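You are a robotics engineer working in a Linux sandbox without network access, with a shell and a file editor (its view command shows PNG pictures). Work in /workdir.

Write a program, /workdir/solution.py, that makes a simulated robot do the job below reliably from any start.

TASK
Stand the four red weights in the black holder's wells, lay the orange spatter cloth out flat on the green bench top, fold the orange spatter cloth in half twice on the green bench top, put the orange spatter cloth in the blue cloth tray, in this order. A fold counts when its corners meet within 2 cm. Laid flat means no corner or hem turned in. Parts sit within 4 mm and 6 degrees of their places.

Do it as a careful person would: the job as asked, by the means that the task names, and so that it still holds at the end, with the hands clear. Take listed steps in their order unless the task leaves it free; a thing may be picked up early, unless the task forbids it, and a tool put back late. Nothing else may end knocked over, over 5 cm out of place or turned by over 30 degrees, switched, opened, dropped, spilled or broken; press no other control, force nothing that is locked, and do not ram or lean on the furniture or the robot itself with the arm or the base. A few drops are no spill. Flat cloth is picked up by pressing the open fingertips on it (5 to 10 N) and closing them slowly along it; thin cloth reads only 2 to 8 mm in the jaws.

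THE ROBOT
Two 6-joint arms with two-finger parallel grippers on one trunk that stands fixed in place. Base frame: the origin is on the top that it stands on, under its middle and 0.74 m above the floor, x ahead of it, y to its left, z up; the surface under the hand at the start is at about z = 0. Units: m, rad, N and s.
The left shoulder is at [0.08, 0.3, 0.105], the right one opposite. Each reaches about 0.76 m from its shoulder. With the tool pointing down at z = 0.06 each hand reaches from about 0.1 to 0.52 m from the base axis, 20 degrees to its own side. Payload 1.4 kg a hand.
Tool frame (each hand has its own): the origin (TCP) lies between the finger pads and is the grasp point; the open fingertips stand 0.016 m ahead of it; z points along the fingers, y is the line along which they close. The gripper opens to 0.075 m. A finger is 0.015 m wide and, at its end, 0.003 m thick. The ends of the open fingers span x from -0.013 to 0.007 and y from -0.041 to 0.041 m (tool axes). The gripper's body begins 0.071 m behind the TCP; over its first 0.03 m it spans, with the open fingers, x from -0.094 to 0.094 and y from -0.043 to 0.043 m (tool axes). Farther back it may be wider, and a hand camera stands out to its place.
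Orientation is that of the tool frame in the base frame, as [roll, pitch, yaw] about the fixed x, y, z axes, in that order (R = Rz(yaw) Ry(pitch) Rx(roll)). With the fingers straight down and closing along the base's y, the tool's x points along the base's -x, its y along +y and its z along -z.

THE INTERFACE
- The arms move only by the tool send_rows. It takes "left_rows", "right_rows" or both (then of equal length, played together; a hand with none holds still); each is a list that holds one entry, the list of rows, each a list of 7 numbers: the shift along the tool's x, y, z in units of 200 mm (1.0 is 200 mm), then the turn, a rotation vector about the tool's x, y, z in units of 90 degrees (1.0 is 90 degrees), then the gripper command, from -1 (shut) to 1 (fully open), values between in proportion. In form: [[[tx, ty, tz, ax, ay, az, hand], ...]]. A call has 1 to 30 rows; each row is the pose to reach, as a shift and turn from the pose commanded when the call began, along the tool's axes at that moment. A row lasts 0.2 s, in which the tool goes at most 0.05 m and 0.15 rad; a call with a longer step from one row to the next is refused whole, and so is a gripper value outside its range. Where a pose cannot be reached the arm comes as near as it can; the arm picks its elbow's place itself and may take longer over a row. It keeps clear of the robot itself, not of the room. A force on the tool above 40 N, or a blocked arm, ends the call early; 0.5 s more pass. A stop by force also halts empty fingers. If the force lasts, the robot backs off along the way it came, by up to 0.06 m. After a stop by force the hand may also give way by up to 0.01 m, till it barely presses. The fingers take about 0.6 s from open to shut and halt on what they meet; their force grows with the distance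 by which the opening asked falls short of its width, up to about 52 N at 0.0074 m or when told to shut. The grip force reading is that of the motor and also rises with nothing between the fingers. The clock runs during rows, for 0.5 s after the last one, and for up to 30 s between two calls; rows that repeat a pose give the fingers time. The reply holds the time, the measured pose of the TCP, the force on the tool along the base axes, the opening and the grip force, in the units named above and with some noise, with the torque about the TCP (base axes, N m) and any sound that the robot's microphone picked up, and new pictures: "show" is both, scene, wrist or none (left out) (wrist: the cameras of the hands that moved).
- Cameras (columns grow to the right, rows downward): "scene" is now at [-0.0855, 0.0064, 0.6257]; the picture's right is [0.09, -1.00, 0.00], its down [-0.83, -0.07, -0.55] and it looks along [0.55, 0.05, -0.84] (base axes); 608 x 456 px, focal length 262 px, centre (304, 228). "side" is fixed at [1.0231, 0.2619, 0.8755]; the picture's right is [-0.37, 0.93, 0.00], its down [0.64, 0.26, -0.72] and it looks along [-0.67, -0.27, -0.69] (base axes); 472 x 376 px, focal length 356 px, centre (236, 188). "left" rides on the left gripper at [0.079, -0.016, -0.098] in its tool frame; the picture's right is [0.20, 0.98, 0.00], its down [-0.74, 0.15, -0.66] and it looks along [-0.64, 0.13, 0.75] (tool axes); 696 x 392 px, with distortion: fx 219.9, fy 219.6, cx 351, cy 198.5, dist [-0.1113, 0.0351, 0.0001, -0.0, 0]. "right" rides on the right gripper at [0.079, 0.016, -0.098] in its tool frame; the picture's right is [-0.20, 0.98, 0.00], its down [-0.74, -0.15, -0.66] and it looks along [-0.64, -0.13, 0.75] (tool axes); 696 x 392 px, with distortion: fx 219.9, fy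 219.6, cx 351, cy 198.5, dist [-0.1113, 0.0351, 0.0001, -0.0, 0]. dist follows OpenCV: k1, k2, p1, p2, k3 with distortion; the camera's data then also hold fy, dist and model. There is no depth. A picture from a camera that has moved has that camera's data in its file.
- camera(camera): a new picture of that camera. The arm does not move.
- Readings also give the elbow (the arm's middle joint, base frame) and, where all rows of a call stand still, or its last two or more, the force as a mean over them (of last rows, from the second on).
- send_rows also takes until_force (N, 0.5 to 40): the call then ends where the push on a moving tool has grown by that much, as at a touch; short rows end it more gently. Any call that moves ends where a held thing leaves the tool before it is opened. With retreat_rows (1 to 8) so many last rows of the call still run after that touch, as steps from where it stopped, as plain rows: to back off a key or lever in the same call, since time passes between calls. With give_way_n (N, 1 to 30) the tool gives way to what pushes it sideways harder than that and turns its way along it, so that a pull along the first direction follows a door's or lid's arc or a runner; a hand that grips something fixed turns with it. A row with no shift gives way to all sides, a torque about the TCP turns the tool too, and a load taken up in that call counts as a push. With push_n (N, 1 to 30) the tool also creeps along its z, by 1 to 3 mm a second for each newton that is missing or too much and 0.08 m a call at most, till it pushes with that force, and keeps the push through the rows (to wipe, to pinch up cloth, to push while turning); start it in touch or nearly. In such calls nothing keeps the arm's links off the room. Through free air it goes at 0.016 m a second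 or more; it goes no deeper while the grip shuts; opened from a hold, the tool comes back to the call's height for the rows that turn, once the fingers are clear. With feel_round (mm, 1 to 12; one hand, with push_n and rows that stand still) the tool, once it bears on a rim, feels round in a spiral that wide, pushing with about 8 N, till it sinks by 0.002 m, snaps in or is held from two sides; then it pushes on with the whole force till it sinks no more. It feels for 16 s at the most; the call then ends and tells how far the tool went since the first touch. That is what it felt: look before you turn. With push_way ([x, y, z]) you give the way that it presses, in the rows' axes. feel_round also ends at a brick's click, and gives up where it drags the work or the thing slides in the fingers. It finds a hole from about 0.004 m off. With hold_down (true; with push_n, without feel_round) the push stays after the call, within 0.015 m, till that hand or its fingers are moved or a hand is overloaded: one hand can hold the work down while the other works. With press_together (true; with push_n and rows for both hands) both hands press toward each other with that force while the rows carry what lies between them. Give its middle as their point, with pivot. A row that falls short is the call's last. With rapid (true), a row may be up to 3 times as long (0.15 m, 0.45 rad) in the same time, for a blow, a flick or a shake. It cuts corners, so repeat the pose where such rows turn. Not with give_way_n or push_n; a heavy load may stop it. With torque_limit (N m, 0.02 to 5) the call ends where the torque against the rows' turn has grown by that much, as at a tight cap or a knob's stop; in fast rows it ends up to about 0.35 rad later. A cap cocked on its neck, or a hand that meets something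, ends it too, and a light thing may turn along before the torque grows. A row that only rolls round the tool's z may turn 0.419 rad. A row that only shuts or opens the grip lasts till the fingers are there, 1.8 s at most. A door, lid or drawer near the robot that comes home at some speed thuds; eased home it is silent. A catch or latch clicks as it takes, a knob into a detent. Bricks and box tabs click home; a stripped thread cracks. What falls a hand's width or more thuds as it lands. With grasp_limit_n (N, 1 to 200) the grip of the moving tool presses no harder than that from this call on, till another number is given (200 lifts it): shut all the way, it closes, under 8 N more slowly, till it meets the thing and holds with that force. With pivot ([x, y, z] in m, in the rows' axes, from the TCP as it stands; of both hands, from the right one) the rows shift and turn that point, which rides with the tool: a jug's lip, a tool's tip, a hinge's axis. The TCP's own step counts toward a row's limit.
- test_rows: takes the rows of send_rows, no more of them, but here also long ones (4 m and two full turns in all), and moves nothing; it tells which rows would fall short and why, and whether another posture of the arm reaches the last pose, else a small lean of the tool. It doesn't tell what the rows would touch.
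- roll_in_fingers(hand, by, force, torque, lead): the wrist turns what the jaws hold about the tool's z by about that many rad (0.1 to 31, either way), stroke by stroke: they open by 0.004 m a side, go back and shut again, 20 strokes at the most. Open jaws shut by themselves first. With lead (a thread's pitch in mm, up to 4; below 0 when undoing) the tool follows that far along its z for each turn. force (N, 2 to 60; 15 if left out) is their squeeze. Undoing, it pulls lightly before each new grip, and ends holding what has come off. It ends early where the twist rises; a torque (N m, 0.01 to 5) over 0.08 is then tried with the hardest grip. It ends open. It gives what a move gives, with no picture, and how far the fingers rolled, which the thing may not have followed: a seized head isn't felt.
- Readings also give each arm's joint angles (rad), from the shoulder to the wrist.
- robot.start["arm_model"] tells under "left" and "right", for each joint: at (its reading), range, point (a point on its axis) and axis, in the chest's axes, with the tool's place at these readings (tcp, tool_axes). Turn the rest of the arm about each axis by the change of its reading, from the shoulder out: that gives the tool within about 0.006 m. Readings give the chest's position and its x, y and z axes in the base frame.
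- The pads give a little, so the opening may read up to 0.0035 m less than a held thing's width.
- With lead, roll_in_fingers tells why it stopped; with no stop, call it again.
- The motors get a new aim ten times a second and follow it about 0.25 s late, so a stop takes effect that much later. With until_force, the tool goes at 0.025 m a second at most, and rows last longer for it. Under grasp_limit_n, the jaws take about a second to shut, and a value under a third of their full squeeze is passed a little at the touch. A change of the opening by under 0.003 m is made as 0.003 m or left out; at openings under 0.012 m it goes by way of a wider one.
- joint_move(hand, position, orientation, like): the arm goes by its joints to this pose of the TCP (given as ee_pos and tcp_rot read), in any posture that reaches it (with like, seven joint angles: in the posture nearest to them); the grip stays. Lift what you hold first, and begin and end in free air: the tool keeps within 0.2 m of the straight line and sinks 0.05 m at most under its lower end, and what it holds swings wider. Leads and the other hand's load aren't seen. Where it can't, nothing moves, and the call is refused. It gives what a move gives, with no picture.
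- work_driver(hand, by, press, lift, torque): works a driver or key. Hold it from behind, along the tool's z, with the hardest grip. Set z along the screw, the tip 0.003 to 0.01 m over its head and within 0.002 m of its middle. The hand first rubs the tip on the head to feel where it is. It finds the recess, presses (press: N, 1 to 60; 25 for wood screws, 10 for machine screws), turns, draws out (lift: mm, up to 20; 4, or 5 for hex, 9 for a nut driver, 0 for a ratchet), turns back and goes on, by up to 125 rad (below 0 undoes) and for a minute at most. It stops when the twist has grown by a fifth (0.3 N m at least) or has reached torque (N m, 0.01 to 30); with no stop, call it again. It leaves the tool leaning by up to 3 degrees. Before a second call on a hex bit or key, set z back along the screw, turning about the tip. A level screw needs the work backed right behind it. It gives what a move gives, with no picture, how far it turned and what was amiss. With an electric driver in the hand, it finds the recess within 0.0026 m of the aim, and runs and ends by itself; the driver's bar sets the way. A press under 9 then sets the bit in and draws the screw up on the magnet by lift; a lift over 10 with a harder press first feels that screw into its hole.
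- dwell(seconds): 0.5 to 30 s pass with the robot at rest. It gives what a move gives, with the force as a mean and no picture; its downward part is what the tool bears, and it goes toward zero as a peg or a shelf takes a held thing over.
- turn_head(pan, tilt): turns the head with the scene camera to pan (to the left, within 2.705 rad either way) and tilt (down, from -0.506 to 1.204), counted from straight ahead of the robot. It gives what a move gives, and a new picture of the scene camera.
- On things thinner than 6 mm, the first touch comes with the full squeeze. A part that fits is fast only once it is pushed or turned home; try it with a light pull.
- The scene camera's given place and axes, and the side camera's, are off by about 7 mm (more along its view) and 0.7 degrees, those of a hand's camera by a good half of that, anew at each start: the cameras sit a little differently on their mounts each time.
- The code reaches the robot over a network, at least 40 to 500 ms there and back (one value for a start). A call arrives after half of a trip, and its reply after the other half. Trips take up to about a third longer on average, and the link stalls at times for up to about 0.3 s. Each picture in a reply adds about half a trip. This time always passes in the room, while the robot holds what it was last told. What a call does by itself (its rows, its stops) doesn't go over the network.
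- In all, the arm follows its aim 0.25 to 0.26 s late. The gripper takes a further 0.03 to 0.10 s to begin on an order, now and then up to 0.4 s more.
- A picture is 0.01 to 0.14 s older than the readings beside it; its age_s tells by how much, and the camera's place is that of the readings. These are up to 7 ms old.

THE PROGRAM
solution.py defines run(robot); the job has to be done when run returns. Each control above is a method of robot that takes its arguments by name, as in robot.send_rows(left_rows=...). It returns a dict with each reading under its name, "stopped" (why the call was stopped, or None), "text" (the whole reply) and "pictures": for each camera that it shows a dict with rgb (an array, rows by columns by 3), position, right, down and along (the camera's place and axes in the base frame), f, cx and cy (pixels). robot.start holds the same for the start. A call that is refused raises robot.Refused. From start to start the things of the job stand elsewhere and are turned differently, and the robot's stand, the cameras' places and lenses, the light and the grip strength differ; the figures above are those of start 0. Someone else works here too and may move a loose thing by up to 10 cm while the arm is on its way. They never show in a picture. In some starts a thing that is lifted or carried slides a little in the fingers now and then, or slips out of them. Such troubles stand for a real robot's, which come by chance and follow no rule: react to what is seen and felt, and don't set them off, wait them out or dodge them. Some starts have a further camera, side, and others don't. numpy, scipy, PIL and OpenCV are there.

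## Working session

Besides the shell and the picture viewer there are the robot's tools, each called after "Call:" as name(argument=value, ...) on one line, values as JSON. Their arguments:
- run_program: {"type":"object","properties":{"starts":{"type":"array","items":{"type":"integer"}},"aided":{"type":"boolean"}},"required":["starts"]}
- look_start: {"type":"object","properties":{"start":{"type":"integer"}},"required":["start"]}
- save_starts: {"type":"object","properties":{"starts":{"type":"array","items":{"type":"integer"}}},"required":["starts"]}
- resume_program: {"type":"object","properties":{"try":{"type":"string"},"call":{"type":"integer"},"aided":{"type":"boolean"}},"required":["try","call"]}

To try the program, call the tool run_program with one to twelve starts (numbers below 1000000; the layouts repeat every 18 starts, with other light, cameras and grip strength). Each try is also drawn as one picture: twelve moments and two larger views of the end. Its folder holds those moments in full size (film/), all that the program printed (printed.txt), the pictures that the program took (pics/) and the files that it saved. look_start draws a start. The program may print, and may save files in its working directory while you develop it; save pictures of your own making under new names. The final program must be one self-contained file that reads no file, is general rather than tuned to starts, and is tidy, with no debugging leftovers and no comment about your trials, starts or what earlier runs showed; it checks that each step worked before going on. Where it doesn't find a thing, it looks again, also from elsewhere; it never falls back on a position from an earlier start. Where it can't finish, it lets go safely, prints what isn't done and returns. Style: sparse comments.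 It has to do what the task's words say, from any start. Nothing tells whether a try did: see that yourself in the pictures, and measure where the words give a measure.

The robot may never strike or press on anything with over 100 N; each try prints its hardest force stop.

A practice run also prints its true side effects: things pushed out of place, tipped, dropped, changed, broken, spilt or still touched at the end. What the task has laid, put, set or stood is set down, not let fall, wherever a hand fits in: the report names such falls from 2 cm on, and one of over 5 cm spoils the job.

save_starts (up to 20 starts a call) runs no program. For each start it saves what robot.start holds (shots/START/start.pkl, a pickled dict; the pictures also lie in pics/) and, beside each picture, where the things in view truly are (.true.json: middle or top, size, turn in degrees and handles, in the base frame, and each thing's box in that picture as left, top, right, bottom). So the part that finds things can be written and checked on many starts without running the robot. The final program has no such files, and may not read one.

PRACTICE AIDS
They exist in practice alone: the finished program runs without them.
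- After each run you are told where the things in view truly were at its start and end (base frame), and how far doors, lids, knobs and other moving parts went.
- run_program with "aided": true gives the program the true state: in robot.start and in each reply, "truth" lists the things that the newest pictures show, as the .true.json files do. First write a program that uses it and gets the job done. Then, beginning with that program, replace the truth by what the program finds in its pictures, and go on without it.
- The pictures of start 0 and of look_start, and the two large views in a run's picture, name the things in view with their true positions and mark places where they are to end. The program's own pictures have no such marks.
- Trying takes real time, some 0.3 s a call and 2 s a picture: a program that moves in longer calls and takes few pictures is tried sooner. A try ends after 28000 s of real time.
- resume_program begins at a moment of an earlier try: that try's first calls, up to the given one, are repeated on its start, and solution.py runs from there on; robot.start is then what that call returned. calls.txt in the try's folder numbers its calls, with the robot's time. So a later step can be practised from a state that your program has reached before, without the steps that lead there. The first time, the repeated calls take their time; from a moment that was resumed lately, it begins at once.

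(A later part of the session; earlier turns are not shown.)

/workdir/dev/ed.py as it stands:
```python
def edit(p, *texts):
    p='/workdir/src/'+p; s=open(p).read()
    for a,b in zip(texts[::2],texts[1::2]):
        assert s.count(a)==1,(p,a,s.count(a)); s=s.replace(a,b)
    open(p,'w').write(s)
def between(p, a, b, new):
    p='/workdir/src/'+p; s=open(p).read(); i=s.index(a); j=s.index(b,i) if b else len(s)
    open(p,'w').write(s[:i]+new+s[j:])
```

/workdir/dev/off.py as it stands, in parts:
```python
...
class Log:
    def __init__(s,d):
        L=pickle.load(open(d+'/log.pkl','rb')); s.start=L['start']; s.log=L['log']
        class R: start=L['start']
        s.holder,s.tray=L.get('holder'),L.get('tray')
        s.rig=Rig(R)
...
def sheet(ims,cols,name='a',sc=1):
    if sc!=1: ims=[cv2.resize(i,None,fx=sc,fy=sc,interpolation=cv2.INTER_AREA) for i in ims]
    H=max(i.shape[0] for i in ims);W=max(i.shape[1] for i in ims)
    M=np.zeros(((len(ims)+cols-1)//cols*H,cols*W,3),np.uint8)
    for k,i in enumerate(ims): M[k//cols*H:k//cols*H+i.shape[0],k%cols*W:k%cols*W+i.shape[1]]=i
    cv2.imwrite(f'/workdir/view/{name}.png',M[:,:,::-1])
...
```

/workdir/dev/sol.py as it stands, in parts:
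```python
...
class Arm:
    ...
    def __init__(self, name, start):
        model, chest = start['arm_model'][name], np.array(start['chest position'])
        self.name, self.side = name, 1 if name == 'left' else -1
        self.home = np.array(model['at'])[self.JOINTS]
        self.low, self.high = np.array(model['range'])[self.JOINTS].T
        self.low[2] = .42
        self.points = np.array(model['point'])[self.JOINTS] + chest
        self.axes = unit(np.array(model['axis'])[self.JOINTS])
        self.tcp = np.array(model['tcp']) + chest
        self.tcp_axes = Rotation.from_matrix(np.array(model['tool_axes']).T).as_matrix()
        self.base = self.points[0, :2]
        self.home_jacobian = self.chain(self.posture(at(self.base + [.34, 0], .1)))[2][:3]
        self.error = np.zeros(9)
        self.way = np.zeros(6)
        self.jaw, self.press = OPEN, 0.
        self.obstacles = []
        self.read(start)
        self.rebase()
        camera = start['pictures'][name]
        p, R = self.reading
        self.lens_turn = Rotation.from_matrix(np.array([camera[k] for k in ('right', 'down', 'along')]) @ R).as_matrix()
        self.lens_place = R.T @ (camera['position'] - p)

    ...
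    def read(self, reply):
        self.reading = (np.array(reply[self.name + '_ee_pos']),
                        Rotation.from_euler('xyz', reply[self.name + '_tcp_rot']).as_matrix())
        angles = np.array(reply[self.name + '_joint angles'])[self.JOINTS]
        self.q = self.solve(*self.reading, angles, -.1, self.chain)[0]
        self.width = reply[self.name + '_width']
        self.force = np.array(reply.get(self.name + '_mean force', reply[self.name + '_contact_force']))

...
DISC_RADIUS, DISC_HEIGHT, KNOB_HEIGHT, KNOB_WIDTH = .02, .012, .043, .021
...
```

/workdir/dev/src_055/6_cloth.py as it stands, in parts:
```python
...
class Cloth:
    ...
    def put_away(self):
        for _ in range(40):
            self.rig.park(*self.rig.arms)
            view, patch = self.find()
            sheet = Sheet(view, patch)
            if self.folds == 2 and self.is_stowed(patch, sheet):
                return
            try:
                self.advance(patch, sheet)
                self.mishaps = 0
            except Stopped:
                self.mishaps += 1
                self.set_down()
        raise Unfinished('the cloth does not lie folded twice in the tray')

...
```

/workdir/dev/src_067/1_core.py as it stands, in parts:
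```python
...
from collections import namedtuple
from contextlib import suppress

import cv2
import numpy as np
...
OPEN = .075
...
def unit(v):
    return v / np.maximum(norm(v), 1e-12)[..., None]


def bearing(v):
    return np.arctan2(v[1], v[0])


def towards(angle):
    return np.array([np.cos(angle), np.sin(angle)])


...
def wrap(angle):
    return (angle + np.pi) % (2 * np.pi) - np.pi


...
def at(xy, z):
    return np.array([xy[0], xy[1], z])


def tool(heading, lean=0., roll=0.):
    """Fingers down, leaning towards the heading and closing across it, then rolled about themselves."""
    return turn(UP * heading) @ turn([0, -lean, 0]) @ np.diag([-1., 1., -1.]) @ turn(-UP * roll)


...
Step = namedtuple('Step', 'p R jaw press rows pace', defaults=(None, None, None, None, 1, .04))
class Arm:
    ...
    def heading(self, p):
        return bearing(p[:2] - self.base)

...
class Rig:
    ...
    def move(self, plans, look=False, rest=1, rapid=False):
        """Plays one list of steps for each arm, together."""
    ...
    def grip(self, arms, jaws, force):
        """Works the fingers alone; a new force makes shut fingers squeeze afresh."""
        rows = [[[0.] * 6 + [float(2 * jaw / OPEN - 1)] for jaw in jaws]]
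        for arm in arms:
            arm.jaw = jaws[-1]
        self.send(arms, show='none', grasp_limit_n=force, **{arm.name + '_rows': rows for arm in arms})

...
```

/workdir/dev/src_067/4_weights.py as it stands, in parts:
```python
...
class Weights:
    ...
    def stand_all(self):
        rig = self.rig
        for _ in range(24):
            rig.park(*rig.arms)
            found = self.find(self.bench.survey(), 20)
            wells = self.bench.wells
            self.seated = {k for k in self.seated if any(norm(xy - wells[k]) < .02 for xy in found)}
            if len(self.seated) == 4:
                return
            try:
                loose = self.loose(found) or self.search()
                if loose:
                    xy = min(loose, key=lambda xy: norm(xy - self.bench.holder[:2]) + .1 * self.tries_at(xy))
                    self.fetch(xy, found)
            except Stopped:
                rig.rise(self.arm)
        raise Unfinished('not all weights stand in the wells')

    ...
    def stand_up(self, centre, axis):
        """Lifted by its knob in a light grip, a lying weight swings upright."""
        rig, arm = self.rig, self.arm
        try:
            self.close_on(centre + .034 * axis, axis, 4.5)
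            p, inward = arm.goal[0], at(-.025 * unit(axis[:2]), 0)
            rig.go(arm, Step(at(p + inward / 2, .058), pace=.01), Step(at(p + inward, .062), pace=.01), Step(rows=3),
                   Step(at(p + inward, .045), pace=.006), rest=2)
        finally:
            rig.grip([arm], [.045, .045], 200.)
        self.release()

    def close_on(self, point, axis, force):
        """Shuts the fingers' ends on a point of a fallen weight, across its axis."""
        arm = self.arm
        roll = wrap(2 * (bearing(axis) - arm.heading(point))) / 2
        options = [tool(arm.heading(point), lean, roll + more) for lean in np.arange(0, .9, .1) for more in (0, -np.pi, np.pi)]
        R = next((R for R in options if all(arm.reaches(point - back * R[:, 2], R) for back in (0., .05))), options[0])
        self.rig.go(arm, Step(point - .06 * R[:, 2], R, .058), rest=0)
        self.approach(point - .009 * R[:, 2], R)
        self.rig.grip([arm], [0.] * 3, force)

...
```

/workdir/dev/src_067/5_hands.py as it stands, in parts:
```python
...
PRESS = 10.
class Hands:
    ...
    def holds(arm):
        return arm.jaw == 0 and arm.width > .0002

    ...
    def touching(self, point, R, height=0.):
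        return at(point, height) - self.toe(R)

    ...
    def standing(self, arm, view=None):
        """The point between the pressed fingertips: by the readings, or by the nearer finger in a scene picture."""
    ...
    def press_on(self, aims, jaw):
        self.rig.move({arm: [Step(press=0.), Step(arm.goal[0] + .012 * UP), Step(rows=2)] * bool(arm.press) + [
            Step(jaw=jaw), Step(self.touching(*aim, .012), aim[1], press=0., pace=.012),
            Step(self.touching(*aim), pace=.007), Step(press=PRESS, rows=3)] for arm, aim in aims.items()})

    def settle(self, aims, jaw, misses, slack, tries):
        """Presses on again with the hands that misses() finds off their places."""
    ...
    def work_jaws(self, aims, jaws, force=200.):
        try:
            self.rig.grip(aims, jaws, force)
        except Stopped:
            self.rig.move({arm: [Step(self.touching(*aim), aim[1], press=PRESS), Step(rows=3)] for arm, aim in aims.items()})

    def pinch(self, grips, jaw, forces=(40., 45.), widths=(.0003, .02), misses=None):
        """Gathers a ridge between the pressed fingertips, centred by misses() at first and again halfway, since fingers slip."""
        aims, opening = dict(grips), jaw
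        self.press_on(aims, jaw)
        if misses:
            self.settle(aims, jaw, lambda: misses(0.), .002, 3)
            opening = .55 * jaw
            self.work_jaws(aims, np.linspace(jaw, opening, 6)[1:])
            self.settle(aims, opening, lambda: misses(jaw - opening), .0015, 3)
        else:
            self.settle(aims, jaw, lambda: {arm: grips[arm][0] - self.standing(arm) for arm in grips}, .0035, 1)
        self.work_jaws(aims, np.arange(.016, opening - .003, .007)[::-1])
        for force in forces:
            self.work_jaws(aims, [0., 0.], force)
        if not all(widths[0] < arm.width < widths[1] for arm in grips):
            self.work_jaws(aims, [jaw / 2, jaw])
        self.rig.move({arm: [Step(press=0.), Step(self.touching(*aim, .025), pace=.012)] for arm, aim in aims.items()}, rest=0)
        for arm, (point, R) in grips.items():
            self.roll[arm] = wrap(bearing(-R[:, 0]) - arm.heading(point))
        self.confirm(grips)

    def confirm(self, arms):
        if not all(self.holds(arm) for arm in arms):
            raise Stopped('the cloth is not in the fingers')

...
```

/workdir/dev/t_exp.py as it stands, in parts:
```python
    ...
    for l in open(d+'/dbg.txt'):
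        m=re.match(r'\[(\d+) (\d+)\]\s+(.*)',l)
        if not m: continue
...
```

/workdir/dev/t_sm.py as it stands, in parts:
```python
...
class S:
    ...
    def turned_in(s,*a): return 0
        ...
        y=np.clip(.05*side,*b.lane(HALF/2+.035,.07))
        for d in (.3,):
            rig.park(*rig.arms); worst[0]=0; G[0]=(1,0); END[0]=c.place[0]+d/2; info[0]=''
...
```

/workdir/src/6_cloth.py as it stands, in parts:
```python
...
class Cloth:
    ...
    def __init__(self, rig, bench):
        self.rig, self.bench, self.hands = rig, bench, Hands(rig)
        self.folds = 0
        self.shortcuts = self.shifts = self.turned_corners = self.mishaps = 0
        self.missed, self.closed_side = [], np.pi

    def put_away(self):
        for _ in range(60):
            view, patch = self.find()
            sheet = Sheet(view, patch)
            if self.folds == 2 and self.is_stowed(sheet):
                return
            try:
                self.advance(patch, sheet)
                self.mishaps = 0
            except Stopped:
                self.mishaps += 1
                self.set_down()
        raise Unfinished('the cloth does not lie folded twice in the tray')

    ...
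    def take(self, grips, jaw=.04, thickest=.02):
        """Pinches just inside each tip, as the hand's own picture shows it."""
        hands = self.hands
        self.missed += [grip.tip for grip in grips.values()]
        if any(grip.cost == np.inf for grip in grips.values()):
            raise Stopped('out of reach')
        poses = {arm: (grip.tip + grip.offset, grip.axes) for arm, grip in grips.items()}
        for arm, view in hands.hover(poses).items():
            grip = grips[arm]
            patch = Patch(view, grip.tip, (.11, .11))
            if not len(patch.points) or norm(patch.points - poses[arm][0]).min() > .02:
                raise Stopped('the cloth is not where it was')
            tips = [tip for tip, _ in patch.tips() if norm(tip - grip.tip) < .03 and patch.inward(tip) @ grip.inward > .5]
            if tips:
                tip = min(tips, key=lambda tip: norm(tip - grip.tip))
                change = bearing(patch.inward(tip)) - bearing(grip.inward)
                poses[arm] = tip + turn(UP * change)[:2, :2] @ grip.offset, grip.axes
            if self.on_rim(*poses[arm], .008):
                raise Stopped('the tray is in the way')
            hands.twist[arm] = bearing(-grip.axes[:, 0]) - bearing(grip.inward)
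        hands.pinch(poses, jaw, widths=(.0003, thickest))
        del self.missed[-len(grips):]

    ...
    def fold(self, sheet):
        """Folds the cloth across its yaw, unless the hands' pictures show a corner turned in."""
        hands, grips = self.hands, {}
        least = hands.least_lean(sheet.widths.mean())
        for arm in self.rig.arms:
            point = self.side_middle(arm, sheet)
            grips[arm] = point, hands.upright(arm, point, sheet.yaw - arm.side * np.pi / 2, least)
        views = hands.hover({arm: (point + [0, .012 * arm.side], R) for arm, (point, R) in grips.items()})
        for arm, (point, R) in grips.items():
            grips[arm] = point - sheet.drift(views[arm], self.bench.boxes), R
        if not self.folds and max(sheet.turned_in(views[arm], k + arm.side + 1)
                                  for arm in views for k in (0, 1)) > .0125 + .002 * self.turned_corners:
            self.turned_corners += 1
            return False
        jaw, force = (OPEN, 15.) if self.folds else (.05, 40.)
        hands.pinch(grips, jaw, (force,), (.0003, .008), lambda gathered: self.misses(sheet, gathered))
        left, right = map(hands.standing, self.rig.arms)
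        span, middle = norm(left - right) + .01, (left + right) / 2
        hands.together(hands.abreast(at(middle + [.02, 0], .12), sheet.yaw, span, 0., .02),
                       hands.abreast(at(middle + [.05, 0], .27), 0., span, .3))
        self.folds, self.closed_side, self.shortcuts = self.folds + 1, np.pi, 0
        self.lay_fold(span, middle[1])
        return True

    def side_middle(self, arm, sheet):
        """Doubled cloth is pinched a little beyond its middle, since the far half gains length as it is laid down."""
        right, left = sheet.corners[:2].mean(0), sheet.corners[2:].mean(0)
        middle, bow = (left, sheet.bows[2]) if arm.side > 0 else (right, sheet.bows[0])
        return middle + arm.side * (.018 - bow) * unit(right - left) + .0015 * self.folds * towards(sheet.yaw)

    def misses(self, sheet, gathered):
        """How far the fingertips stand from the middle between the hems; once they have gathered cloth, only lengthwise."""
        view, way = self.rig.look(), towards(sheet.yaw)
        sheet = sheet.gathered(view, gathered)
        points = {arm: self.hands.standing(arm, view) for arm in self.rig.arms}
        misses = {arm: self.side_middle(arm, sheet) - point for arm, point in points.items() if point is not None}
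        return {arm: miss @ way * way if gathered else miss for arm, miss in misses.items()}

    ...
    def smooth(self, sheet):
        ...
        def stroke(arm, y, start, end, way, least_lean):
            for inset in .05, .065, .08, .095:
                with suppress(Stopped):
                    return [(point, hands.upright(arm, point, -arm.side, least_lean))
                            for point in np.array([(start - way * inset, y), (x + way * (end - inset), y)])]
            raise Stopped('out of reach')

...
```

View /workdir/view/a.png

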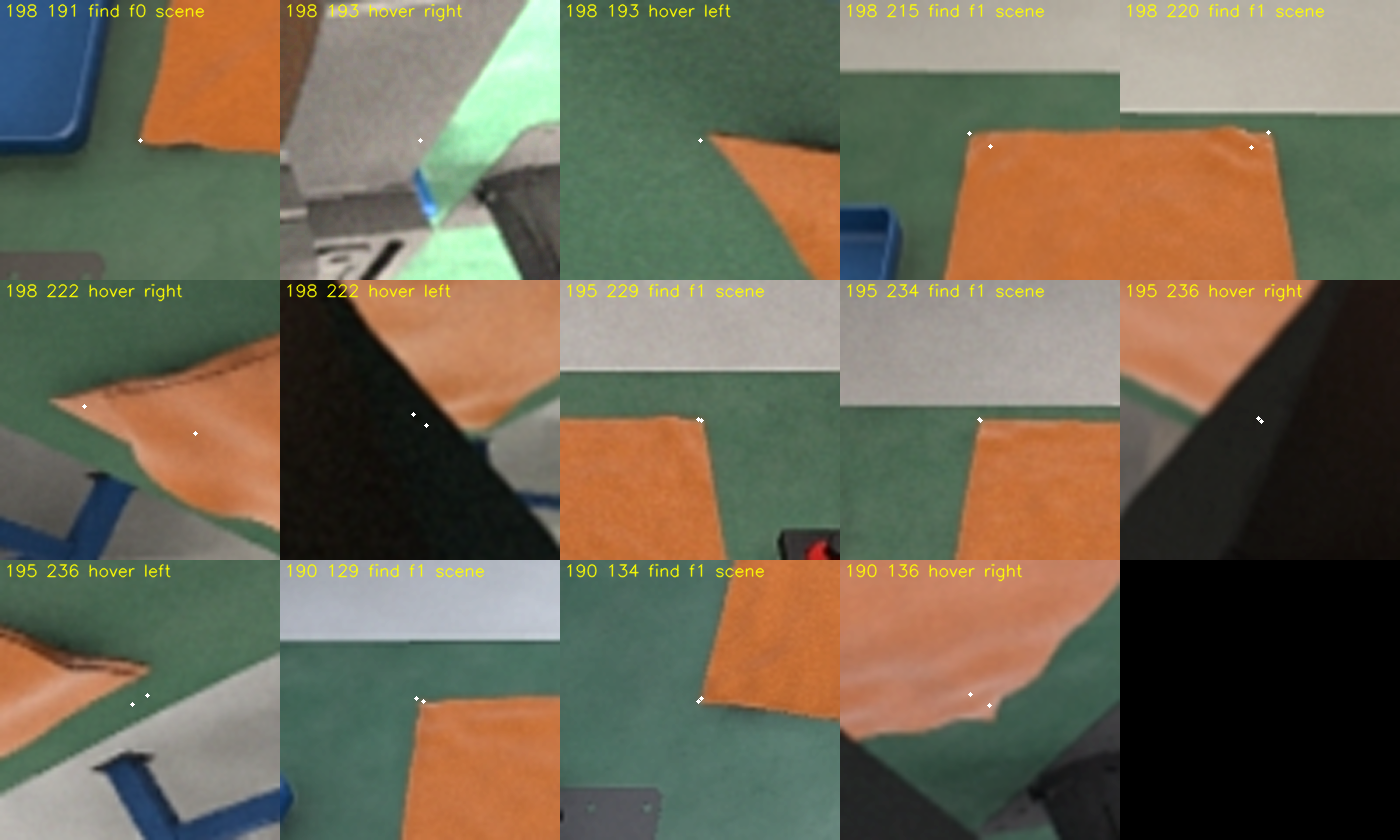

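```bash
cd /workdir/dev; cat ed.py; cat > t_tmp.py <<'E'
from ed import *
between('5_hands.py', '    def pinch(self, grips, jaw', '    def confirm(self', '''    def gather(self, aims, jaw, misses):
        """Half closes the pressed fingers, centred by misses() before and after, since fingers slip; gives their opening."""
        opening = .55 * jaw
        self.press_on(aims, jaw)
        self.settle(aims, jaw, lambda: misses(0.), .002, 3)
        self.work_jaws(aims, np.linspace(jaw, opening, 6)[1:])
        self.settle(aims, opening, lambda: misses(jaw - opening), .0015, 3)
        return opening

    def pinch(self, grips, jaw, forces=(40., 45.), thickest=.02, misses=None):
        """Gathers a ridge between the pressed fingertips and lifts it."""
        aims, opening = dict(grips), jaw
        if misses:
            opening = self.gather(aims, jaw, misses)
        else:
            self.press_on(aims, jaw)
            self.settle(aims, jaw, lambda: {arm: grips[arm][0] - self.standing(arm) for arm in grips}, .0035, 1)
        self.work_jaws(aims, np.arange(.016, opening - .003, .007)[::-1])
        for force in forces:
            self.work_jaws(aims, [0., 0.], force)
        if not all(.0003 < arm.width < thickest for arm in grips):
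            self.work_jaws(aims, [jaw / 2, jaw])
        self.rig.move({arm: [Step(press=0.), Step(self.touching(*aim, .025), pace=.012)] for arm, aim in aims.items()}, rest=0)
        for arm, (point, R) in grips.items():
            self.roll[arm] = wrap(bearing(-R[:, 0]) - arm.heading(point))
        self.confirm(grips)

    def pinch_doubled(self, grips, thickest, misses):
        """Doubled cloth needs a firmer press and one unbroken closing, or its lower layer stays behind."""
        rig, aims = self.rig, dict(grips)
        opening = self.gather(aims, OPEN, misses)
        rig.move({arm: [Step(press=1.5 * PRESS, rows=2)] for arm in aims}, rest=0)
        self.work_jaws(aims, [*np.arange(.026, opening - .003, .007)[::-1], 0., 0.])
        rig.move({arm: [Step(press=0.), Step(self.touching(*aim, .07), pace=.015)] for arm, aim in aims.items()})
        if not all(self.holds(arm) and arm.width < thickest for arm in aims):
            rig.move({arm: [Step(self.touching(*aim, .012), pace=.02), Step(jaw=.03, rows=2), Step(self.touching(*aim, .08))]
                      for arm, aim in aims.items()}, rest=0)
        self.confirm(aims)

''')
edit('6_cloth.py',
 "hands.pinch(poses, jaw, widths=(.0003, thickest))", "hands.pinch(poses, jaw, thickest=thickest)",
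 '''        if not self.folds and max(sheet.turned_in(views[arm], k + arm.side + 1)
                                  for arm in views for k in (0, 1)) > .0125 + .002 * self.turned_corners:
            self.turned_corners += 1
            return False
        jaw, force = (OPEN, 15.) if self.folds else (.05, 40.)
        hands.pinch(grips, jaw, (force,), (.0003, .008), lambda gathered: self.misses(sheet, gathered))
''', '''        misses = partial(self.misses, sheet)
        if self.folds:
            self.pinches += 1
            hands.pinch_doubled(grips, .0058 + .001 * max(0, self.pinches - 3), misses)
        elif self.is_flat(sheet, views):
            hands.pinch(grips, .05, (40.,), .008, misses)
        else:
            self.turned_corners += 1
            return False
''',
 "self.folds, self.closed_side, self.shortcuts = self.folds + 1, np.pi, 0", "self.folds, self.closed_side, self.shortcuts, self.pinches = self.folds + 1, np.pi, 0, 0",
 "self.shortcuts = self.shifts = self.turned_corners = self.mishaps = 0", "self.shortcuts = self.shifts = self.turned_corners = self.pinches = self.mishaps = 0",
 "    def side_middle(self, arm, sheet):", '''    def is_flat(self, sheet, views):
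        """The far corners look rounder than the near ones; a crease that stays through many layings is put up with."""
        limits = np.array([.0095, .0125, .0125, .0095]) + .001 * self.turned_corners
        missing = [sheet.turned_in(views[self.rig.right if k < 2 else self.rig.left], k) for k in range(4)]
        return all(missing < limits) and sheet.flaw < limits[1] - .001

    def side_middle(self, arm, sheet):''',
 "for _ in range(60):", "for _ in range(150):")
edit('1_core.py', "from contextlib import suppress\n", "from contextlib import suppress\nfrom functools import partial\n")
edit('4_weights.py',
 '''            self.close_on(centre + .034 * axis, axis, 4.5)
            p, inward''', '''            for further in 0., .007, .013:
                self.close_on(centre + .034 * axis + at(further * unit(axis[:2]), 0), axis, 4.5)
                if arm.width < KNOB_WIDTH + .004:
                    break
                rig.grip([arm], [.058, .058], 200.)
            p, inward''',
 '''        """Shuts the fingers' ends on a point of a fallen weight, across its axis."""''',
 '''        """Shuts the fingers' ends on a point of a fallen weight, across its axis; they lean away from its disc."""''',
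 '''        options = [tool(arm.heading(point), lean, roll + more) for lean in np.arange(0, .9, .1) for more in (0, -np.pi, np.pi)]
''', '''        leans = np.arange(max(0., -.3 * axis[:2] @ towards(arm.heading(point))), .9, .1)
        options = [tool(arm.heading(point), lean, roll + more) for lean in leans for more in (0, -np.pi, np.pi)]
''',
 "for _ in range(24):", "for _ in range(40):")
E
python3 t_tmp.py; ./build.sh; python3 t_sm.py; ls ../runs | tail -3; sed -n 20,40p ../runs/067_start192/calls.txt | cut -c1-150
```

```text
def edit(p, *texts):
    p='/workdir/src/'+p; s=open(p).read()
    for a,b in zip(texts[::2],texts[1::2]):
        assert s.count(a)==1,(p,a,s.count(a)); s=s.replace(a,b)
    open(p,'w').write(s)
def between(p, a, b, new):
    p='/workdir/src/'+p; s=open(p).read(); i=s.index(a); j=s.index(b,i) if b else len(s)
    open(p,'w').write(s[:i]+new+s[j:])
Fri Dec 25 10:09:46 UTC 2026
0 | y0.05 d0.30 gap 0.181(2, 1) l0.21 l0.21r0.54 | y-0.05 d0.30 gap 0.181(1, 2) r0.21 r0.21l0.54
1 | y0.05 d0.30 gap 0.181(2, 1) l0.21 l0.21r0.54 | y-0.03 d0.30 gap 0.172(1, 2) r0.21 r0.21l0.54
3 | y0.05 d0.30 gap 0.189(4, 1) l0.15 l0.15r0.49 | y-0.05 d0.30 gap 0.189(1, 4) r0.15 r0.15l0.49
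6 | y0.17 !out of reach l0.23 | y0.17 !out of reach l0.23
11 | y-0.02 d0.30 gap 0.177(1, 4) r0.15 r0.15l0.49 | y-0.05 d0.30 gap 0.189(1, 4) r0.15 r0.15l0.49
14 | y0.02 d0.30 gap 0.161(4, 1) l0.21 l0.21r0.54 | y-0.05 d0.30 gap 0.181(1, 2) r0.21 r0.21l0.54
17 | y0.05 d0.30 gap 0.181(2, 1) l0.21 l0.21r0.54 | y-0.03 d0.30 gap 0.172(1, 2) r0.21 r0.21l0.54
067_start196
067_start197
067_start198
20 53.8 s send_rows
21 57.4 s send_rows
22 59.2 s send_rows
23 61.1 s send_rows
24 64.5 s send_rows
25 67.0 s send_rows
26 70.0 s send_rows
27 75.3 s send_rows
28 75.4 s camera
29 81.6 s send_rows
30 82.8 s send_rows
31 84.6 s send_rows
32 87.4 s send_rows
33 89.9 s send_rows
34 91.3 s send_rows
35 93.4 s send_rows
36 97.6 s send_rows
37 98.5 s joint_move
38 98.5 s camera
39 103.5 s send_rows
40 105.4 s send_rows
```

```bash
cd /workdir/dev; cat > t_tmp.py <<'E'
from ed import *
edit('6_cloth.py', "for inset in .05, .065, .08, .095:", "for inset in .05, .065, .08, .095, .11, .125:")
E
python3 t_tmp.py; ./build.sh; sed -i 's/for d in (.3,):/for d in (.3,.36):/' t_sm.py; python3 t_sm.py; cat lay.py | head -30; grep -n "" ../runs/067_start191/dbg.txt | sed -n '/^[0-9]*:\[19[1-9] /,/^[0-9]*:\[24[0-9] /p' | grep -v " fit " | cut -c1-220 | head -70
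```

```text
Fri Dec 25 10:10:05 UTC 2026
0 | y0.05 d0.30 gap 0.181(2, 1) l0.21 l0.21r0.54 | y0.05 d0.36 gap 0.195(4, 1) l0.21 l0.21r0.54 | y-0.05 d0.30 gap 0.181(1, 2) r0.21 r0.21l0.54 | y-0.05 d0.36 gap 0.195(1, 4) r0.21 r0.21l0.54
1 | y0.05 d0.30 gap 0.181(2, 1) l0.21 l0.21r0.54 | y0.05 d0.36 gap 0.195(4, 1) l0.21 l0.21r0.54 | y-0.03 d0.30 gap 0.172(1, 2) r0.21 r0.21l0.54 | y-0.03 d0.36 gap 0.187(1, 2) r0.21 r0.21l0.54
3 | y0.05 d0.30 gap 0.189(4, 1) l0.15 l0.15r0.49 | y0.05 d0.36 gap 0.204(2, 1) l0.15 l0.15r0.49 | y-0.05 d0.30 gap 0.189(1, 4) r0.15 r0.15l0.49 | y-0.05 d0.36 gap 0.204(1, 2) r0.15 r0.15l0.49
6 | y0.17 d0.30 gap 0.135(4, 3) l0.23 l0.23r0.48 | y0.17 d0.36 gap 0.164(4, 3) l0.23 l0.23r0.48 | y0.17 d0.30 gap 0.135(4, 3) l0.23 l0.23r0.48 | y0.17 d0.36 gap 0.164(4, 3) l0.23 l0.23r0.48
11 | y-0.02 d0.30 gap 0.177(1, 4) r0.15 r0.15l0.49 | y-0.02 d0.36 gap 0.187(0, 4) r0.15 r0.15l0.49 | y-0.05 d0.30 gap 0.189(1, 4) r0.15 r0.15l0.49 | y-0.05 d0.36 gap 0.204(1, 2) r0.15 r0.15l0.49
14 | y0.02 d0.30 gap 0.161(4, 1) l0.21 l0.21r0.54 | y0.02 d0.36 gap 0.175(4, 1) l0.21 l0.21r0.54 | y-0.05 d0.30 gap 0.181(1, 2) r0.21 r0.21l0.54 | y-0.05 d0.36 gap 0.195(1, 4) r0.21 r0.21l0.54
17 | y0.05 d0.30 gap 0.181(2, 1) l0.21 l0.21r0.54 | y0.05 d0.36 gap 0.195(4, 1) l0.21 l0.21r0.54 | y-0.03 d0.30 gap 0.172(1, 2) r0.21 r0.21l0.54 | y-0.03 d0.36 gap 0.187(1, 2) r0.21 r0.21l0.54
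import json,glob,numpy as np
LAY=[]
for s in range(18):
    T={}
    for f in glob.glob(f'/workdir/shots/{s}/pics/*.true.json'):
        for t in json.load(open(f))['things']: T[t['name']]=t
    tr=T['cloth tray']; b=[t for n,t in T.items() if 'bench' in n][0]
    LAY.append(dict(tray=np.r_[tr['top'][:2],np.radians(tr['yaw'])],holder=np.r_[np.add(b['top'][:2],[.075,-.36]),0],far=b['top'][0]+.36))
if __name__=='__main__':
    import cv2
    ims=[]
    for s,l in enumerate(LAY):
        im=np.full((260,420,3),255,np.uint8); P=lambda p:(int(240-p[1]*330),int(225-p[0]*330))
        def box(c,h,col):
            R=np.array([[np.cos(c[2]),-np.sin(c[2])],[np.sin(c[2]),np.cos(c[2])]]); K=c[:2]+np.array([[1,1],[1,-1],[-1,-1],[-1,1]])*h@R.T
            cv2.polylines(im,[np.array([P(k) for k in K])],True,col,1); return K
        K=box(l['tray'],.14,(255,0,0)); H=box(l['holder'],.072,(0,0,0)); lo,hi=H[:,1].max(),K[:,1].min()
        box(np.array([l['far']-.225,(lo+hi)/2,0]),.205,(0,128,255)); cv2.line(im,P([l['far'],.7]),P([l['far'],-.5]),(0,150,0))
        for y in(-.3,0,.3): cv2.circle(im,P([.06*(y!=0),y]),16,(99,99,99))
        cv2.putText(im,'%d lane %.2f..%.2f w%.2f mid %.2f'%(s,lo,hi,hi-lo,(lo+hi)/2),(4,14),0,.5,(0,0,0)); ims.append(im)
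    cv2.imwrite('/workdir/view/a.png',np.vstack([np.hstack((ims+[im*0]*2)[k:k+4]) for k in range(0,20,4)]))
260:[191 542]    TRAYAT [0.3567 0.2676 0.049 ] [0.357, 0.269, 0.004]
261:[191 542]    TRUE [[0.51, 0.089, 0.002], [0.502, -0.235, 0.005], [0.125, -0.143, 0.003], [0.097, 0.082, 0.001]] 0.82 gaps [227 324 388 413 449 514]
263:[191 542]    SHEET c [ 0.2996 -0.0847] yaw -0.04 d [0.4265 0.4149] w [0.3704 0.307 ] flaw 0.0105 area 0.839
264:[191 542] > spread [.] 
265:[191 542] > open_corners [.] 
266:[191 542] < open_corners [None None]
267:[191 542]    ROUTE tip
268:[191 542] > take_opposite [. None] 
269:[191 542] > take_tip [.] 
270:[191 542] > take [.] 
271:[192 549]    PINCH left [0.5066 0.0621] head -0.01 z [ 0.2955 -0.0023 -0.9553] [0.027 0.297 0.433 0.41 ]
272:[193 553]    PRESSED left jaw 0.040 miss [1.8 0.4]
273:[197 560]    held [('left', 0.0022)]
274:[197 560] < take_tip left
275:[197 560] > take_far_end [left] 
276:[198 562]    held [('left', 0.0022)]
277:[199 566]    held [('left', 0.0022)]
278:[200 572]    held [('left', 0.002)]
279:[201 572]    true take_far_end [[0.431, 0.394, 0.149], [0.364, 0.107, 0.01], [0.327, -0.123, 0.009], [0.39, 0.101, 0.001]]
280:[201 572] > take [.] 
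281:[203 581]    PINCH right [ 0.3383 -0.0891] head 1.50 z [ 0.  0. -1.] [0.493 0.198 0.036 0.197]
282:[204 585]    PRESSED right jaw 0.040 miss [ 0.9 -6.1]
283:[208 591]    held [('right', 0.0022)]
284:[208 591] > stretch [0.312 -0.08442 0.34] 
285:[209 594]    held [('left', 0.002), ('right', 0.0022)]
286:[210 596]    held [('left', 0.002), ('right', 0.0022)]
287:[211 597]    held [('left', 0.002), ('right', 0.0022)]
288:[211 597] < stretch 0.5022
289:[212 597]    true stretch 0.502 [[0.326, 0.169, 0.316], [0.329, -0.084, 0.058], [0.299, -0.367, 0.347], [0.317, -0.098, 0.045]] 0.18
290:[212 597] < take_opposite [left 0.5022]
291:[212 597] > take_apex [left 0.5022] 
292:[213 601] REACH right row 13 (row 13: joint 4 at its end (1 is at the shoulder); short by 0.021 m and 0.0 rad)
293:[213 601] !! Stopped right hand out of reach, approached as far as the arm can
294:[213 601] > set_down [] 
295:[213 601] RECOVER right hand out of reach, approached as far as the arm can
296:[215 608] SHORT left goal [0.0936 0.578  0.14  ] is [0.1077 0.581  0.1252]
297:[218 617] SHORT right goal [ 0.24   -0.1244  0.035 ] is [ 0.2256 -0.139   0.0394]
298:[218 617]    held [('right', 0.0022)]
299:[218 617] > let_go [right] 
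300:[221 628] SHORT right goal [ 0.0936 -0.578   0.14  ] is [ 0.086  -0.5868  0.1509]
303:[223 630]    TRAYAT [0.3567 0.2676 0.049 ] [0.357, 0.269, 0.004]
304:[223 630]    TRUE [[0.589, -0.071, 0.003], [0.417, -0.074, 0.017], [0.253, -0.171, 0.034], [0.404, -0.08, 0.013]] 0.24 gaps [ 15 173 178 185 191 352]
306:[223 630]    SHEET c [ 0.3662 -0.0574] yaw 0.31 d [0.4128 0.3411] w [0.1517 0.1335] flaw 0.0694 area 0.228
307:[223 630] > spread [.] 
308:[223 630] > open_corners [.] 
309:[223 630] < open_corners [None None]
310:[223 630]    ROUTE tip
311:[223 630] > take_opposite [. None] 
312:[223 630] > take_tip [.] 
313:[223 630] > take [.] 
314:[225 638]    PINCH left [ 0.2529 -0.1476] head -1.19 z [ 0.1108 -0.2739 -0.9553] [0.345 0.18  0.023 0.166]
315:[226 642]    PRESSED left jaw 0.040 miss [ 6.5 -2. ]
316:[227 645]    PRESSED left jaw 0.040 miss [5.  0.8]
317:[231 652]    held [('left', 0.0025)]
318:[231 652] < take_tip left
319:[231 652] > take_far_end [left] 
320:[232 654]    held [('left', 0.0025)]
321:[233 658]    held [('left', 0.0025)]
322:[234 665]    held [('left', 0.0025)]
323:[235 665]    true take_far_end [[0.363, -0.065, 0.001], [0.395, 0.13, 0.011], [0.421, 0.42, 0.177], [0.396, 0.122, 0.001]]
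324:[235 665] > take [.] 
325:[236 672]    PINCH right [ 0.343 -0.042] head 1.06 z [ 0.  0. -1.] [0.03  0.18  0.469 0.172]
326:[237 676]    PRESSED right jaw 0.040 miss [ 3.3 -0.7]
327:[238 678] STOPPED stopped in row 3 (right hand): the held thing left the tool; the commanded pose is now the measured one
328:[238 678] !! Stopped stopped in row 3 (right hand): the held thing left the tool; the commanded pose is now the measured one
329:[242 685]    held [('right', 0.0031)]
```

```bash
cd /workdir; cat src/3_setup.py; cat dev/t_all.py | sed -n '30,200p'
```

```text
# ---------------------------------------------------------------- calibration and survey

FINGERTIPS = np.array([[.0065, -.0395, TIP], [.0065, .0395, TIP]])


class Bench:
    """Where the holder and the tray stand, and the calibration that rests on them."""

    def __init__(self, rig):
        self.rig = rig
        self.view = self.holder = self.tray = self.edge = self.holder_arm = self.tray_arm = None
        self.tray_seen = False

    def calibrate(self):
        rig = self.rig
        for arm in rig.arms:
            p = arm.pose[0]
            rig.anchor(arm, at(p, .14), tool(arm.heading(p), .2))
        for heading, tilt in ((1.45, 1.), (1.1, .9), (1.7, 1.1)):
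            rig.park(*rig.arms, heading=heading)
            view = View(rig.call('turn_head', pan=0., tilt=tilt)['pictures']['scene'])
            if self.calibrate_scene(view) and self.calibrate_lenses() and self.calibrate_arms():
                return
        raise Unfinished('the holder and the tray could not be measured')

    def calibrate_scene(self, view):
        rough = find_box(view, HOLDER), find_box(view, TRAY)
        if rough[0] is None or rough[1] is None:
            return False

        def sights(x):
            seen = view.corrected(x[:6])
            boxes = [(HOLDER, x[6:9]), (TRAY, x[9:])] + [(PLATE, at(arm.base - .001, 0)) for arm in self.rig.arms]
            return [(seen, box_outline(box, pose, view.place)) for box, pose in boxes]

        spread = np.r_[[.012] * 3, .007, .007, .012, [.03, .03, .1] * 2]
        x, counts = fit_outlines(sights, np.r_[np.zeros(6), rough[0], rough[1]], spread, (8, 4, 2))
        self.rig.scene_error, self.holder, self.tray = x[:6], x[6:9], x[9:]
        self.view = view.corrected(x[:6])
        self.holder_arm, self.tray_arm = sorted(self.rig.arms, key=lambda arm: norm(arm.base - self.holder[:2]))
        self.edge = self.far_edge(self.view)
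        return min(counts[:2]) >= 25

    @staticmethod
    def far_edge(view):
        chart = Chart(view, 0., .002, (.3, -.25), (.85, .25))
        green = cv2.morphologyEx((chart['green'] > .5).astype(np.uint8), cv2.MORPH_OPEN, np.ones((7, 7)))
        return chart.low[0] + chart.cell * np.percentile((green * np.arange(green.shape[1])).max(1), 60)

    def plain_views(self, arm):
        """Poses in which both fingertips stand out against the bench or the tray, the best first."""
        chart = Chart(self.view)
        headings, reaches = (x.ravel() for x in np.meshgrid(np.arange(-1.3, .55, .1) * -arm.side, np.arange(.2, .37, .02)))
        out = towards(headings).T
        spots = arm.base + reaches[:, None] * out
        room = np.min([sum(chart.room(chart[colour] > .5, spots + .03 * out + side * across(out))
                           for colour in ('green', 'blue')) for side in (-.06, .06)], 0)
        return [(at(spots[k], .075), tool(headings[k])) for k in np.argsort(-room)]

    def calibrate_lenses(self):
        rig = self.rig
        waiting = {arm: self.plain_views(arm) for arm in rig.arms}
        for k in (0, 4, 12):
            rig.move({arm: rig.route(arm, *poses[k]) for arm, poses in waiting.items()}, look=True)
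            waiting = {arm: poses for arm, poses in waiting.items() if not self.calibrate_lens(arm, rig.views[arm])}
            if not waiting:
                return True
        return False

    @staticmethod
    def calibrate_lens(arm, view):
        tips = view.hand[0] + FINGERTIPS @ view.hand[1].T
        pixels = [find_fingertip(view, expected) for expected in view.project(tips)]
        if pixels[0] is None or pixels[1] is None:
            return False
        fit = least_squares(lambda x: np.r_[(view.project(tips - x) - pixels).ravel(), 80 * x], np.zeros(3))
        if np.abs(fit.fun).max() > 2.5:
            return False
        arm.lens_place = arm.lens_place + view.hand[1].T @ fit.x
        return True

    def calibrate_arms(self):
        rig = self.rig
        targets = {self.tray_arm: (TRAY, self.tray), self.holder_arm: (HOLDER, self.holder)}
        views = {arm: [] for arm in rig.arms}
        for back, aside, z, lean, swivel in ((.04, -.03, .12, .1, .7), (.03, 0, .1, 0., 0.), (.01, 0, .1, .45, 0.),
                                             (.04, .08, .12, .1, -.8)):
            plans = {}
            for arm, (_, pose) in targets.items():
                out = unit(pose[:2] - arm.base)
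                reach = np.clip(norm(pose[:2] - arm.base) - back, .19, .33)
                p = at(arm.base + reach * out - arm.side * aside * across(out), z)
                R = tool(arm.heading(p), lean, -arm.side * swivel)
                plans[arm] = [Step(p, R)] if views[arm] else rig.route(arm, p, R)
            rig.move(plans, look=True, rest=2)
            for arm in rig.arms:
                views[arm].append(rig.views[arm])
        return all([self.calibrate_joints(arm, views[arm], *targets[arm]) for arm in rig.arms])

    @staticmethod
    def calibrate_joints(arm, views, box, pose):
        eyes = []
        for view in views:
            view.mount(arm)
            eyes.append(view.place)

        def sights(x):
            for view, eye in zip(views, eyes):
                view.mount(arm, x[:9])
                yield view, box_outline(box, x[9:], eye)

        spread = np.r_[.012, .01, .01, .06, .04, .04, [.004] * 3, .0012, .0012, .004]
        x, counts = fit_outlines(sights, np.r_[np.zeros(9), pose], spread, (14, 8, 4, 2), search=40)
        if sorted(counts)[1] < 18:
            return False
        arm.error = x[:9]
        return True

    def survey(self):
        """A scene picture, in which the holder and the tray are found anew if they have moved."""
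        view = self.view = self.rig.look()
        holder, tray = (self.follow(view, box, pose) for box, pose in self.boxes)
        self.tray_seen = tray is not None
        self.holder, self.tray = self.holder if holder is None else holder, tray if self.tray_seen else self.tray
        return view

    @staticmethod
    def follow(view, box, pose):
        def fit(guess):
            x, counts = fit_outlines(lambda x: [(view, box_outline(box, x, view.place))], guess, np.array([.01, .01, .05]), (4, 2))
            return x, counts[0]

        x, count = fit(pose)
        rough = find_box(view, box) if count < 40 else None
        if rough is not None:
            elsewhere, more = fit(rough)
            if more > max(25, count + 10):
                return elsewhere
        if count < 15:
            return None
        return x if count >= 25 and norm(x[:2] - pose[:2]) > .003 else pose

    @property
    def wells(self):
        return wells_of(self.holder)

    @property
    def boxes(self):
        return (HOLDER, self.holder), (TRAY, self.tray)

    @property
    def obstacles(self):
        return [(self.holder, WELL_PITCH + KNOB_WIDTH, .052), (self.tray, TRAY.top[0], TRAY.height)]

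    def room(self, points):
        return min(outside(pose, box.top[0], points).min() for box, pose in self.boxes)

    def off_holder(self, y, margin):
        side = self.holder_arm.side
        return side * min(side * y, side * self.holder[1] - margin)

    def in_tray(self, point):
        return outside(self.tray, TRAY.top[0], point[:2]) < 0

    def lane(self, margin, more_at_holder=0.):
        """The range of y between the holder and the tray, less a margin on each side as far as there is room."""
        spans = sorted(square(pose, pose[2], box.top + 2 * more_at_holder * (box is HOLDER))[:, 1].tolist() for box, pose in self.boxes)
        low, high = max(spans[0]), min(spans[1])
        return min(low + margin, (low + high) / 2), max(high - margin, (low + high) / 2)
Cloth.misses=lambda s,sheet,g:{}
last=[0]; _s=Hands.stroke; info=['']
def stroke(s,arm,path,spots,*a):
    last[0]=path; P=_s(s,arm,path,spots,*a)
    if P:
        sp=(P[0][0]-path[0][:2])@turn(UP*path[0][2])[:2,:2]
        info[0]+=' %s(%.0f,%.0f)h%.1f..%.1f l%.1f'%(arm.name[0],*(1000*sp),bearing(-P[0][1][:,0]),bearing(-P[-1][1][:,0]),max(np.arccos(-R[2,2]) for _,R in P))
    else: info[0]+=' x'
    return P
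Hands.stroke=stroke
for k in map(int,sys.argv[1:]) if sys.argv[1:] else range(18):
    b=Bench(rig); b.holder,b.tray,b.edge=np.array(LAY[k]['holder']),np.array(LAY[k]['tray']),LAY[k]['far']-.005; b.holder_arm,b.tray_arm=rig.right,rig.left; b.survey=lambda:None
    for a in rig.arms: a.obstacles=b.obstacles
    c=Cloth(rig,b); out=['%d'%k]; t=time.time()
    def do(n,f):
        rig.park(*rig.arms); worst[0]=0; info[0]=''; G[0]=(1,0)
        try: f(); out.append(n+info[0]+(' gap %.3f%s'%G[0] if G[0][0]<.135 else '')+(' MISS %.3f'%worst[0] if worst[0]>.002 else ''))
        except Stopped as e: out.append(n+' !'+str(e))
    W[0]=.0025
    do('back',lambda:c.draw(at(c.place+[.1,0],0),at(c.place-[.015,0],0)))
    do('F1',lambda:c.fold(S(c.place,0,(.41,.41))))
    do('turn',lambda:c.turn_strip(S([b.edge-.175,c.place[1]],0,(.205,.415))))
    P=last[0]; out.append('room %.3f'%min(b.room(cloth_outline(square(p,p[2],(.41,.205)))[1][:,:2]) for p in P)); c.shifts=0
    do('F2',lambda:c.fold(S(P[-1],0,(.41,.205))))
    do('line',lambda:c.line_up(S([b.edge-.175,P[-1][1]],0,(.205,.205))))
    P=last[0]; W[0]=.011; s=S(P[-1],nearest_side(P[-1][2],0),(.205,.205))
    do('stow',lambda:(c.line_up(s) and print('again'),c.stow(s)))
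    print(' | '.join(out),'%.0fs'%(time.time()-t),flush=True)
```

```bash
cd /workdir/dev; cat > t_tmp.py <<'E'
from off import *
import re
for d in sorted(glob.glob('/workdir/runs/06[17]*')):
    try: L=pickle.load(open(d+'/log.pkl','rb'))
    except Exception: continue
    ctx={}; c=None
    for l in open(d+'/dbg.txt'):
        m=re.match(r'\[(\d+) (\d+)\]\s+(.*)',l)
        if m and m.group(3).startswith('> '): c=m.group(3)[2:40]
        if m and m.group(3).startswith('REACH'): ctx[int(m.group(1))]=c
    for e in L['log']:
        for k,v in e['reply'].items():
            if 'out of reach' in k:
                a=k.split()[0]
                print(d[-12:],e['n'],ctx.get(e['n']),a,str(v)[:150].replace('(1 is at the shoulder)',''),'\n      q',e['reply'][a+'_joint angles'],'goal',e['arms'][a]['goal_q'].round(2),'p',e['reply'][a+'_ee_pos'])
print(np.array(L['start']['arm_model']['left']['range']).T)
E
python3 t_tmp.py
```

```text
061_start173 132 take_apex [left 0.4772]  right row 11 (row 11: joint 4 at its end ; short by 0.004 m and 0.017 rad) 
      q [0.136, 0.613, 0.0, 0.391, 1.435, 1.607, -1.464] goal [ 0.11  0.67  0.73  1.3   1.59 -1.49] p [0.5593, -0.2819, 0.3179]
061_start175 182 slide [.]  left row 10 (row 10: the arm would meet the other arm; short by 0.01 m and 0.017 rad) 
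      q [1.094, 0.124, 0.0, 2.056, 0.768, 1.901, 1.147] goal [1.12 0.07 1.99 0.89 1.92 1.16] p [0.2194, 0.0253, 0.0328]
061_start175 184 set_down []  left row 5 (row 5: the arm would meet the other arm; short by 0.016 m and 0.017 rad) 
      q [1.089, 0.12, 0.0, 2.044, 0.789, 1.901, 1.143] goal [0.95 0.15 1.73 1.02 1.88 1.  ] p [0.2209, 0.0267, 0.0367]
061_start175 184 set_down []  right row 5 (row 5: the arm would meet the other arm; short by 0.009 m and 0.017 rad) 
      q [0.705, 1.028, 0.0, 0.586, 1.112, 1.384, -0.576] goal [ 0.65  1.02  0.45  1.11  1.37 -0.61] p [0.4796, 0.0669, 0.0545]
061_start179 303 let_go [right]  right row 6 (row 6: joint 4 at its end ; short by 0.014 m and 0.035 rad) 
      q [0.515, -0.127, 0.0, 0.958, 1.513, 1.759, -1.168] goal [ 0.5  -0.14  0.95  1.51  1.74 -1.18] p [0.3382, -0.2241, 0.4036]
061_start183 204 let_go [left]  left row 5 (row 5: joint 4 at its end ; short by 0.012 m and 0.017 rad) 
      q [0.314, -0.195, 0.0, 1.203, 1.51, 1.414, 1.436] goal [ 0.29 -0.22  1.11  1.51  1.41  1.46] p [0.2996, 0.1495, 0.3542]
067_start190 191 slide [.]  left row 9 (row 9: the arm would meet the robot's body; short by 0.005 m and 0.017 rad) 
      q [1.119, -0.325, 0.0, 2.55, 0.351, 1.625, 0.159] goal [ 1.11 -0.38  2.42  0.54  1.61  0.15] p [0.175, 0.0677, 0.0278]
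067_start191 213 take_apex [left 0.5022]  right row 13 (row 13: joint 4 at its end ; short by 0.021 m and 0.0 rad) 
      q [0.096, 0.712, 0.0, 0.311, 1.442, 1.602, -1.489] goal [ 0.08  0.66  0.75  1.29  1.59 -1.51] p [0.5794, -0.2989, 0.2955]
067_start191 261 take [. 0.04 0.0028]  right row 1 (row 1: the arm can't take that pose from this posture; short by 0.0 m and 0.07 rad) 
      q [0.599, 0.641, 0.0, 1.389, 1.052, 1.529, -0.04] goal [ 0.59  0.66  1.39  1.03  1.55 -0.04] p [0.3828, -0.0737, 0.0195]
067_start191 273 take [. 0.03 0.0028]  right row 1 (row 1: the arm can't take that pose from this posture; short by 0.0 m and 0.07 rad) 
      q [0.51, 0.545, 0.0, 1.546, 1.011, 1.55, 0.808] goal [0.51 0.55 1.55 0.97 1.55 0.81] p [0.3733, -0.0845, 0.0208]
067_start191 285 take [. 0.024 0.0028]  right row 1 (row 1: the arm can't take that pose from this posture; short by 0.0 m and 0.07 rad) 
      q [0.607, 0.627, 0.0, 1.412, 1.044, 1.55, 0.056] goal [0.6  0.64 1.42 1.02 1.55 0.05] p [0.3773, -0.0718, 0.0196]
067_start191 297 take [. 0.03 0.0028]  right row 1 (row 1: the arm can't take that pose from this posture; short by 0.0 m and 0.07 rad) 
      q [0.529, 0.56, 0.0, 1.52, 1.009, 1.543, 0.621] goal [0.53 0.57 1.53 0.98 1.55 0.62] p [0.373, -0.0823, 0.0205]
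067_start193 210 slide [.]  left row 11 (row 11: the arm would meet the other arm; short by 0.004 m and 0.0 rad) 
      q [1.122, 0.099, 0.0, 2.039, 0.81, 1.96, 1.176] goal [1.13 0.07 1.99 0.89 1.94 1.19] p [0.2197, 0.0268, 0.0447]
067_start193 211 set_down []  right row 1 (row 1: the arm would meet the other arm; short by 0.01 m and 0.035 rad) 
      q [0.712, 1.025, 0.0, 0.621, 1.119, 1.375, -0.585] goal [ 0.71  1.01  0.45  1.24  1.38 -0.58] p [0.4704, 0.065, 0.0447]
067_start193 212 set_down []  left row 5 (row 5: the arm would meet the other arm; short by 0.014 m and 0.035 rad) 
      q [1.127, 0.059, 0.0, 2.014, 0.848, 1.96, 1.187] goal [0.98 0.12 1.77 0.99 1.94 1.03] p [0.2187, 0.0253, 0.0618]
067_start195 119 lay_out [0.398]  left row 18 (row 18: the arm can't take that pose from this posture; short by 0.003 m and 0.0 rad) 
      q [0.281, 1.15, 0.0, 0.339, 1.388, 1.56, -1.543] goal [ 0.27  1.05  0.68  1.04  1.61 -1.55] p [0.6118, 0.1846, 0.0597]
[[-2.5831 -1.5359  0.      0.0349 -1.5359  0.0349 -2.0595]
 [ 3.0194  2.0595  0.      3.0543  1.5359  3.1067  2.0595]]
```

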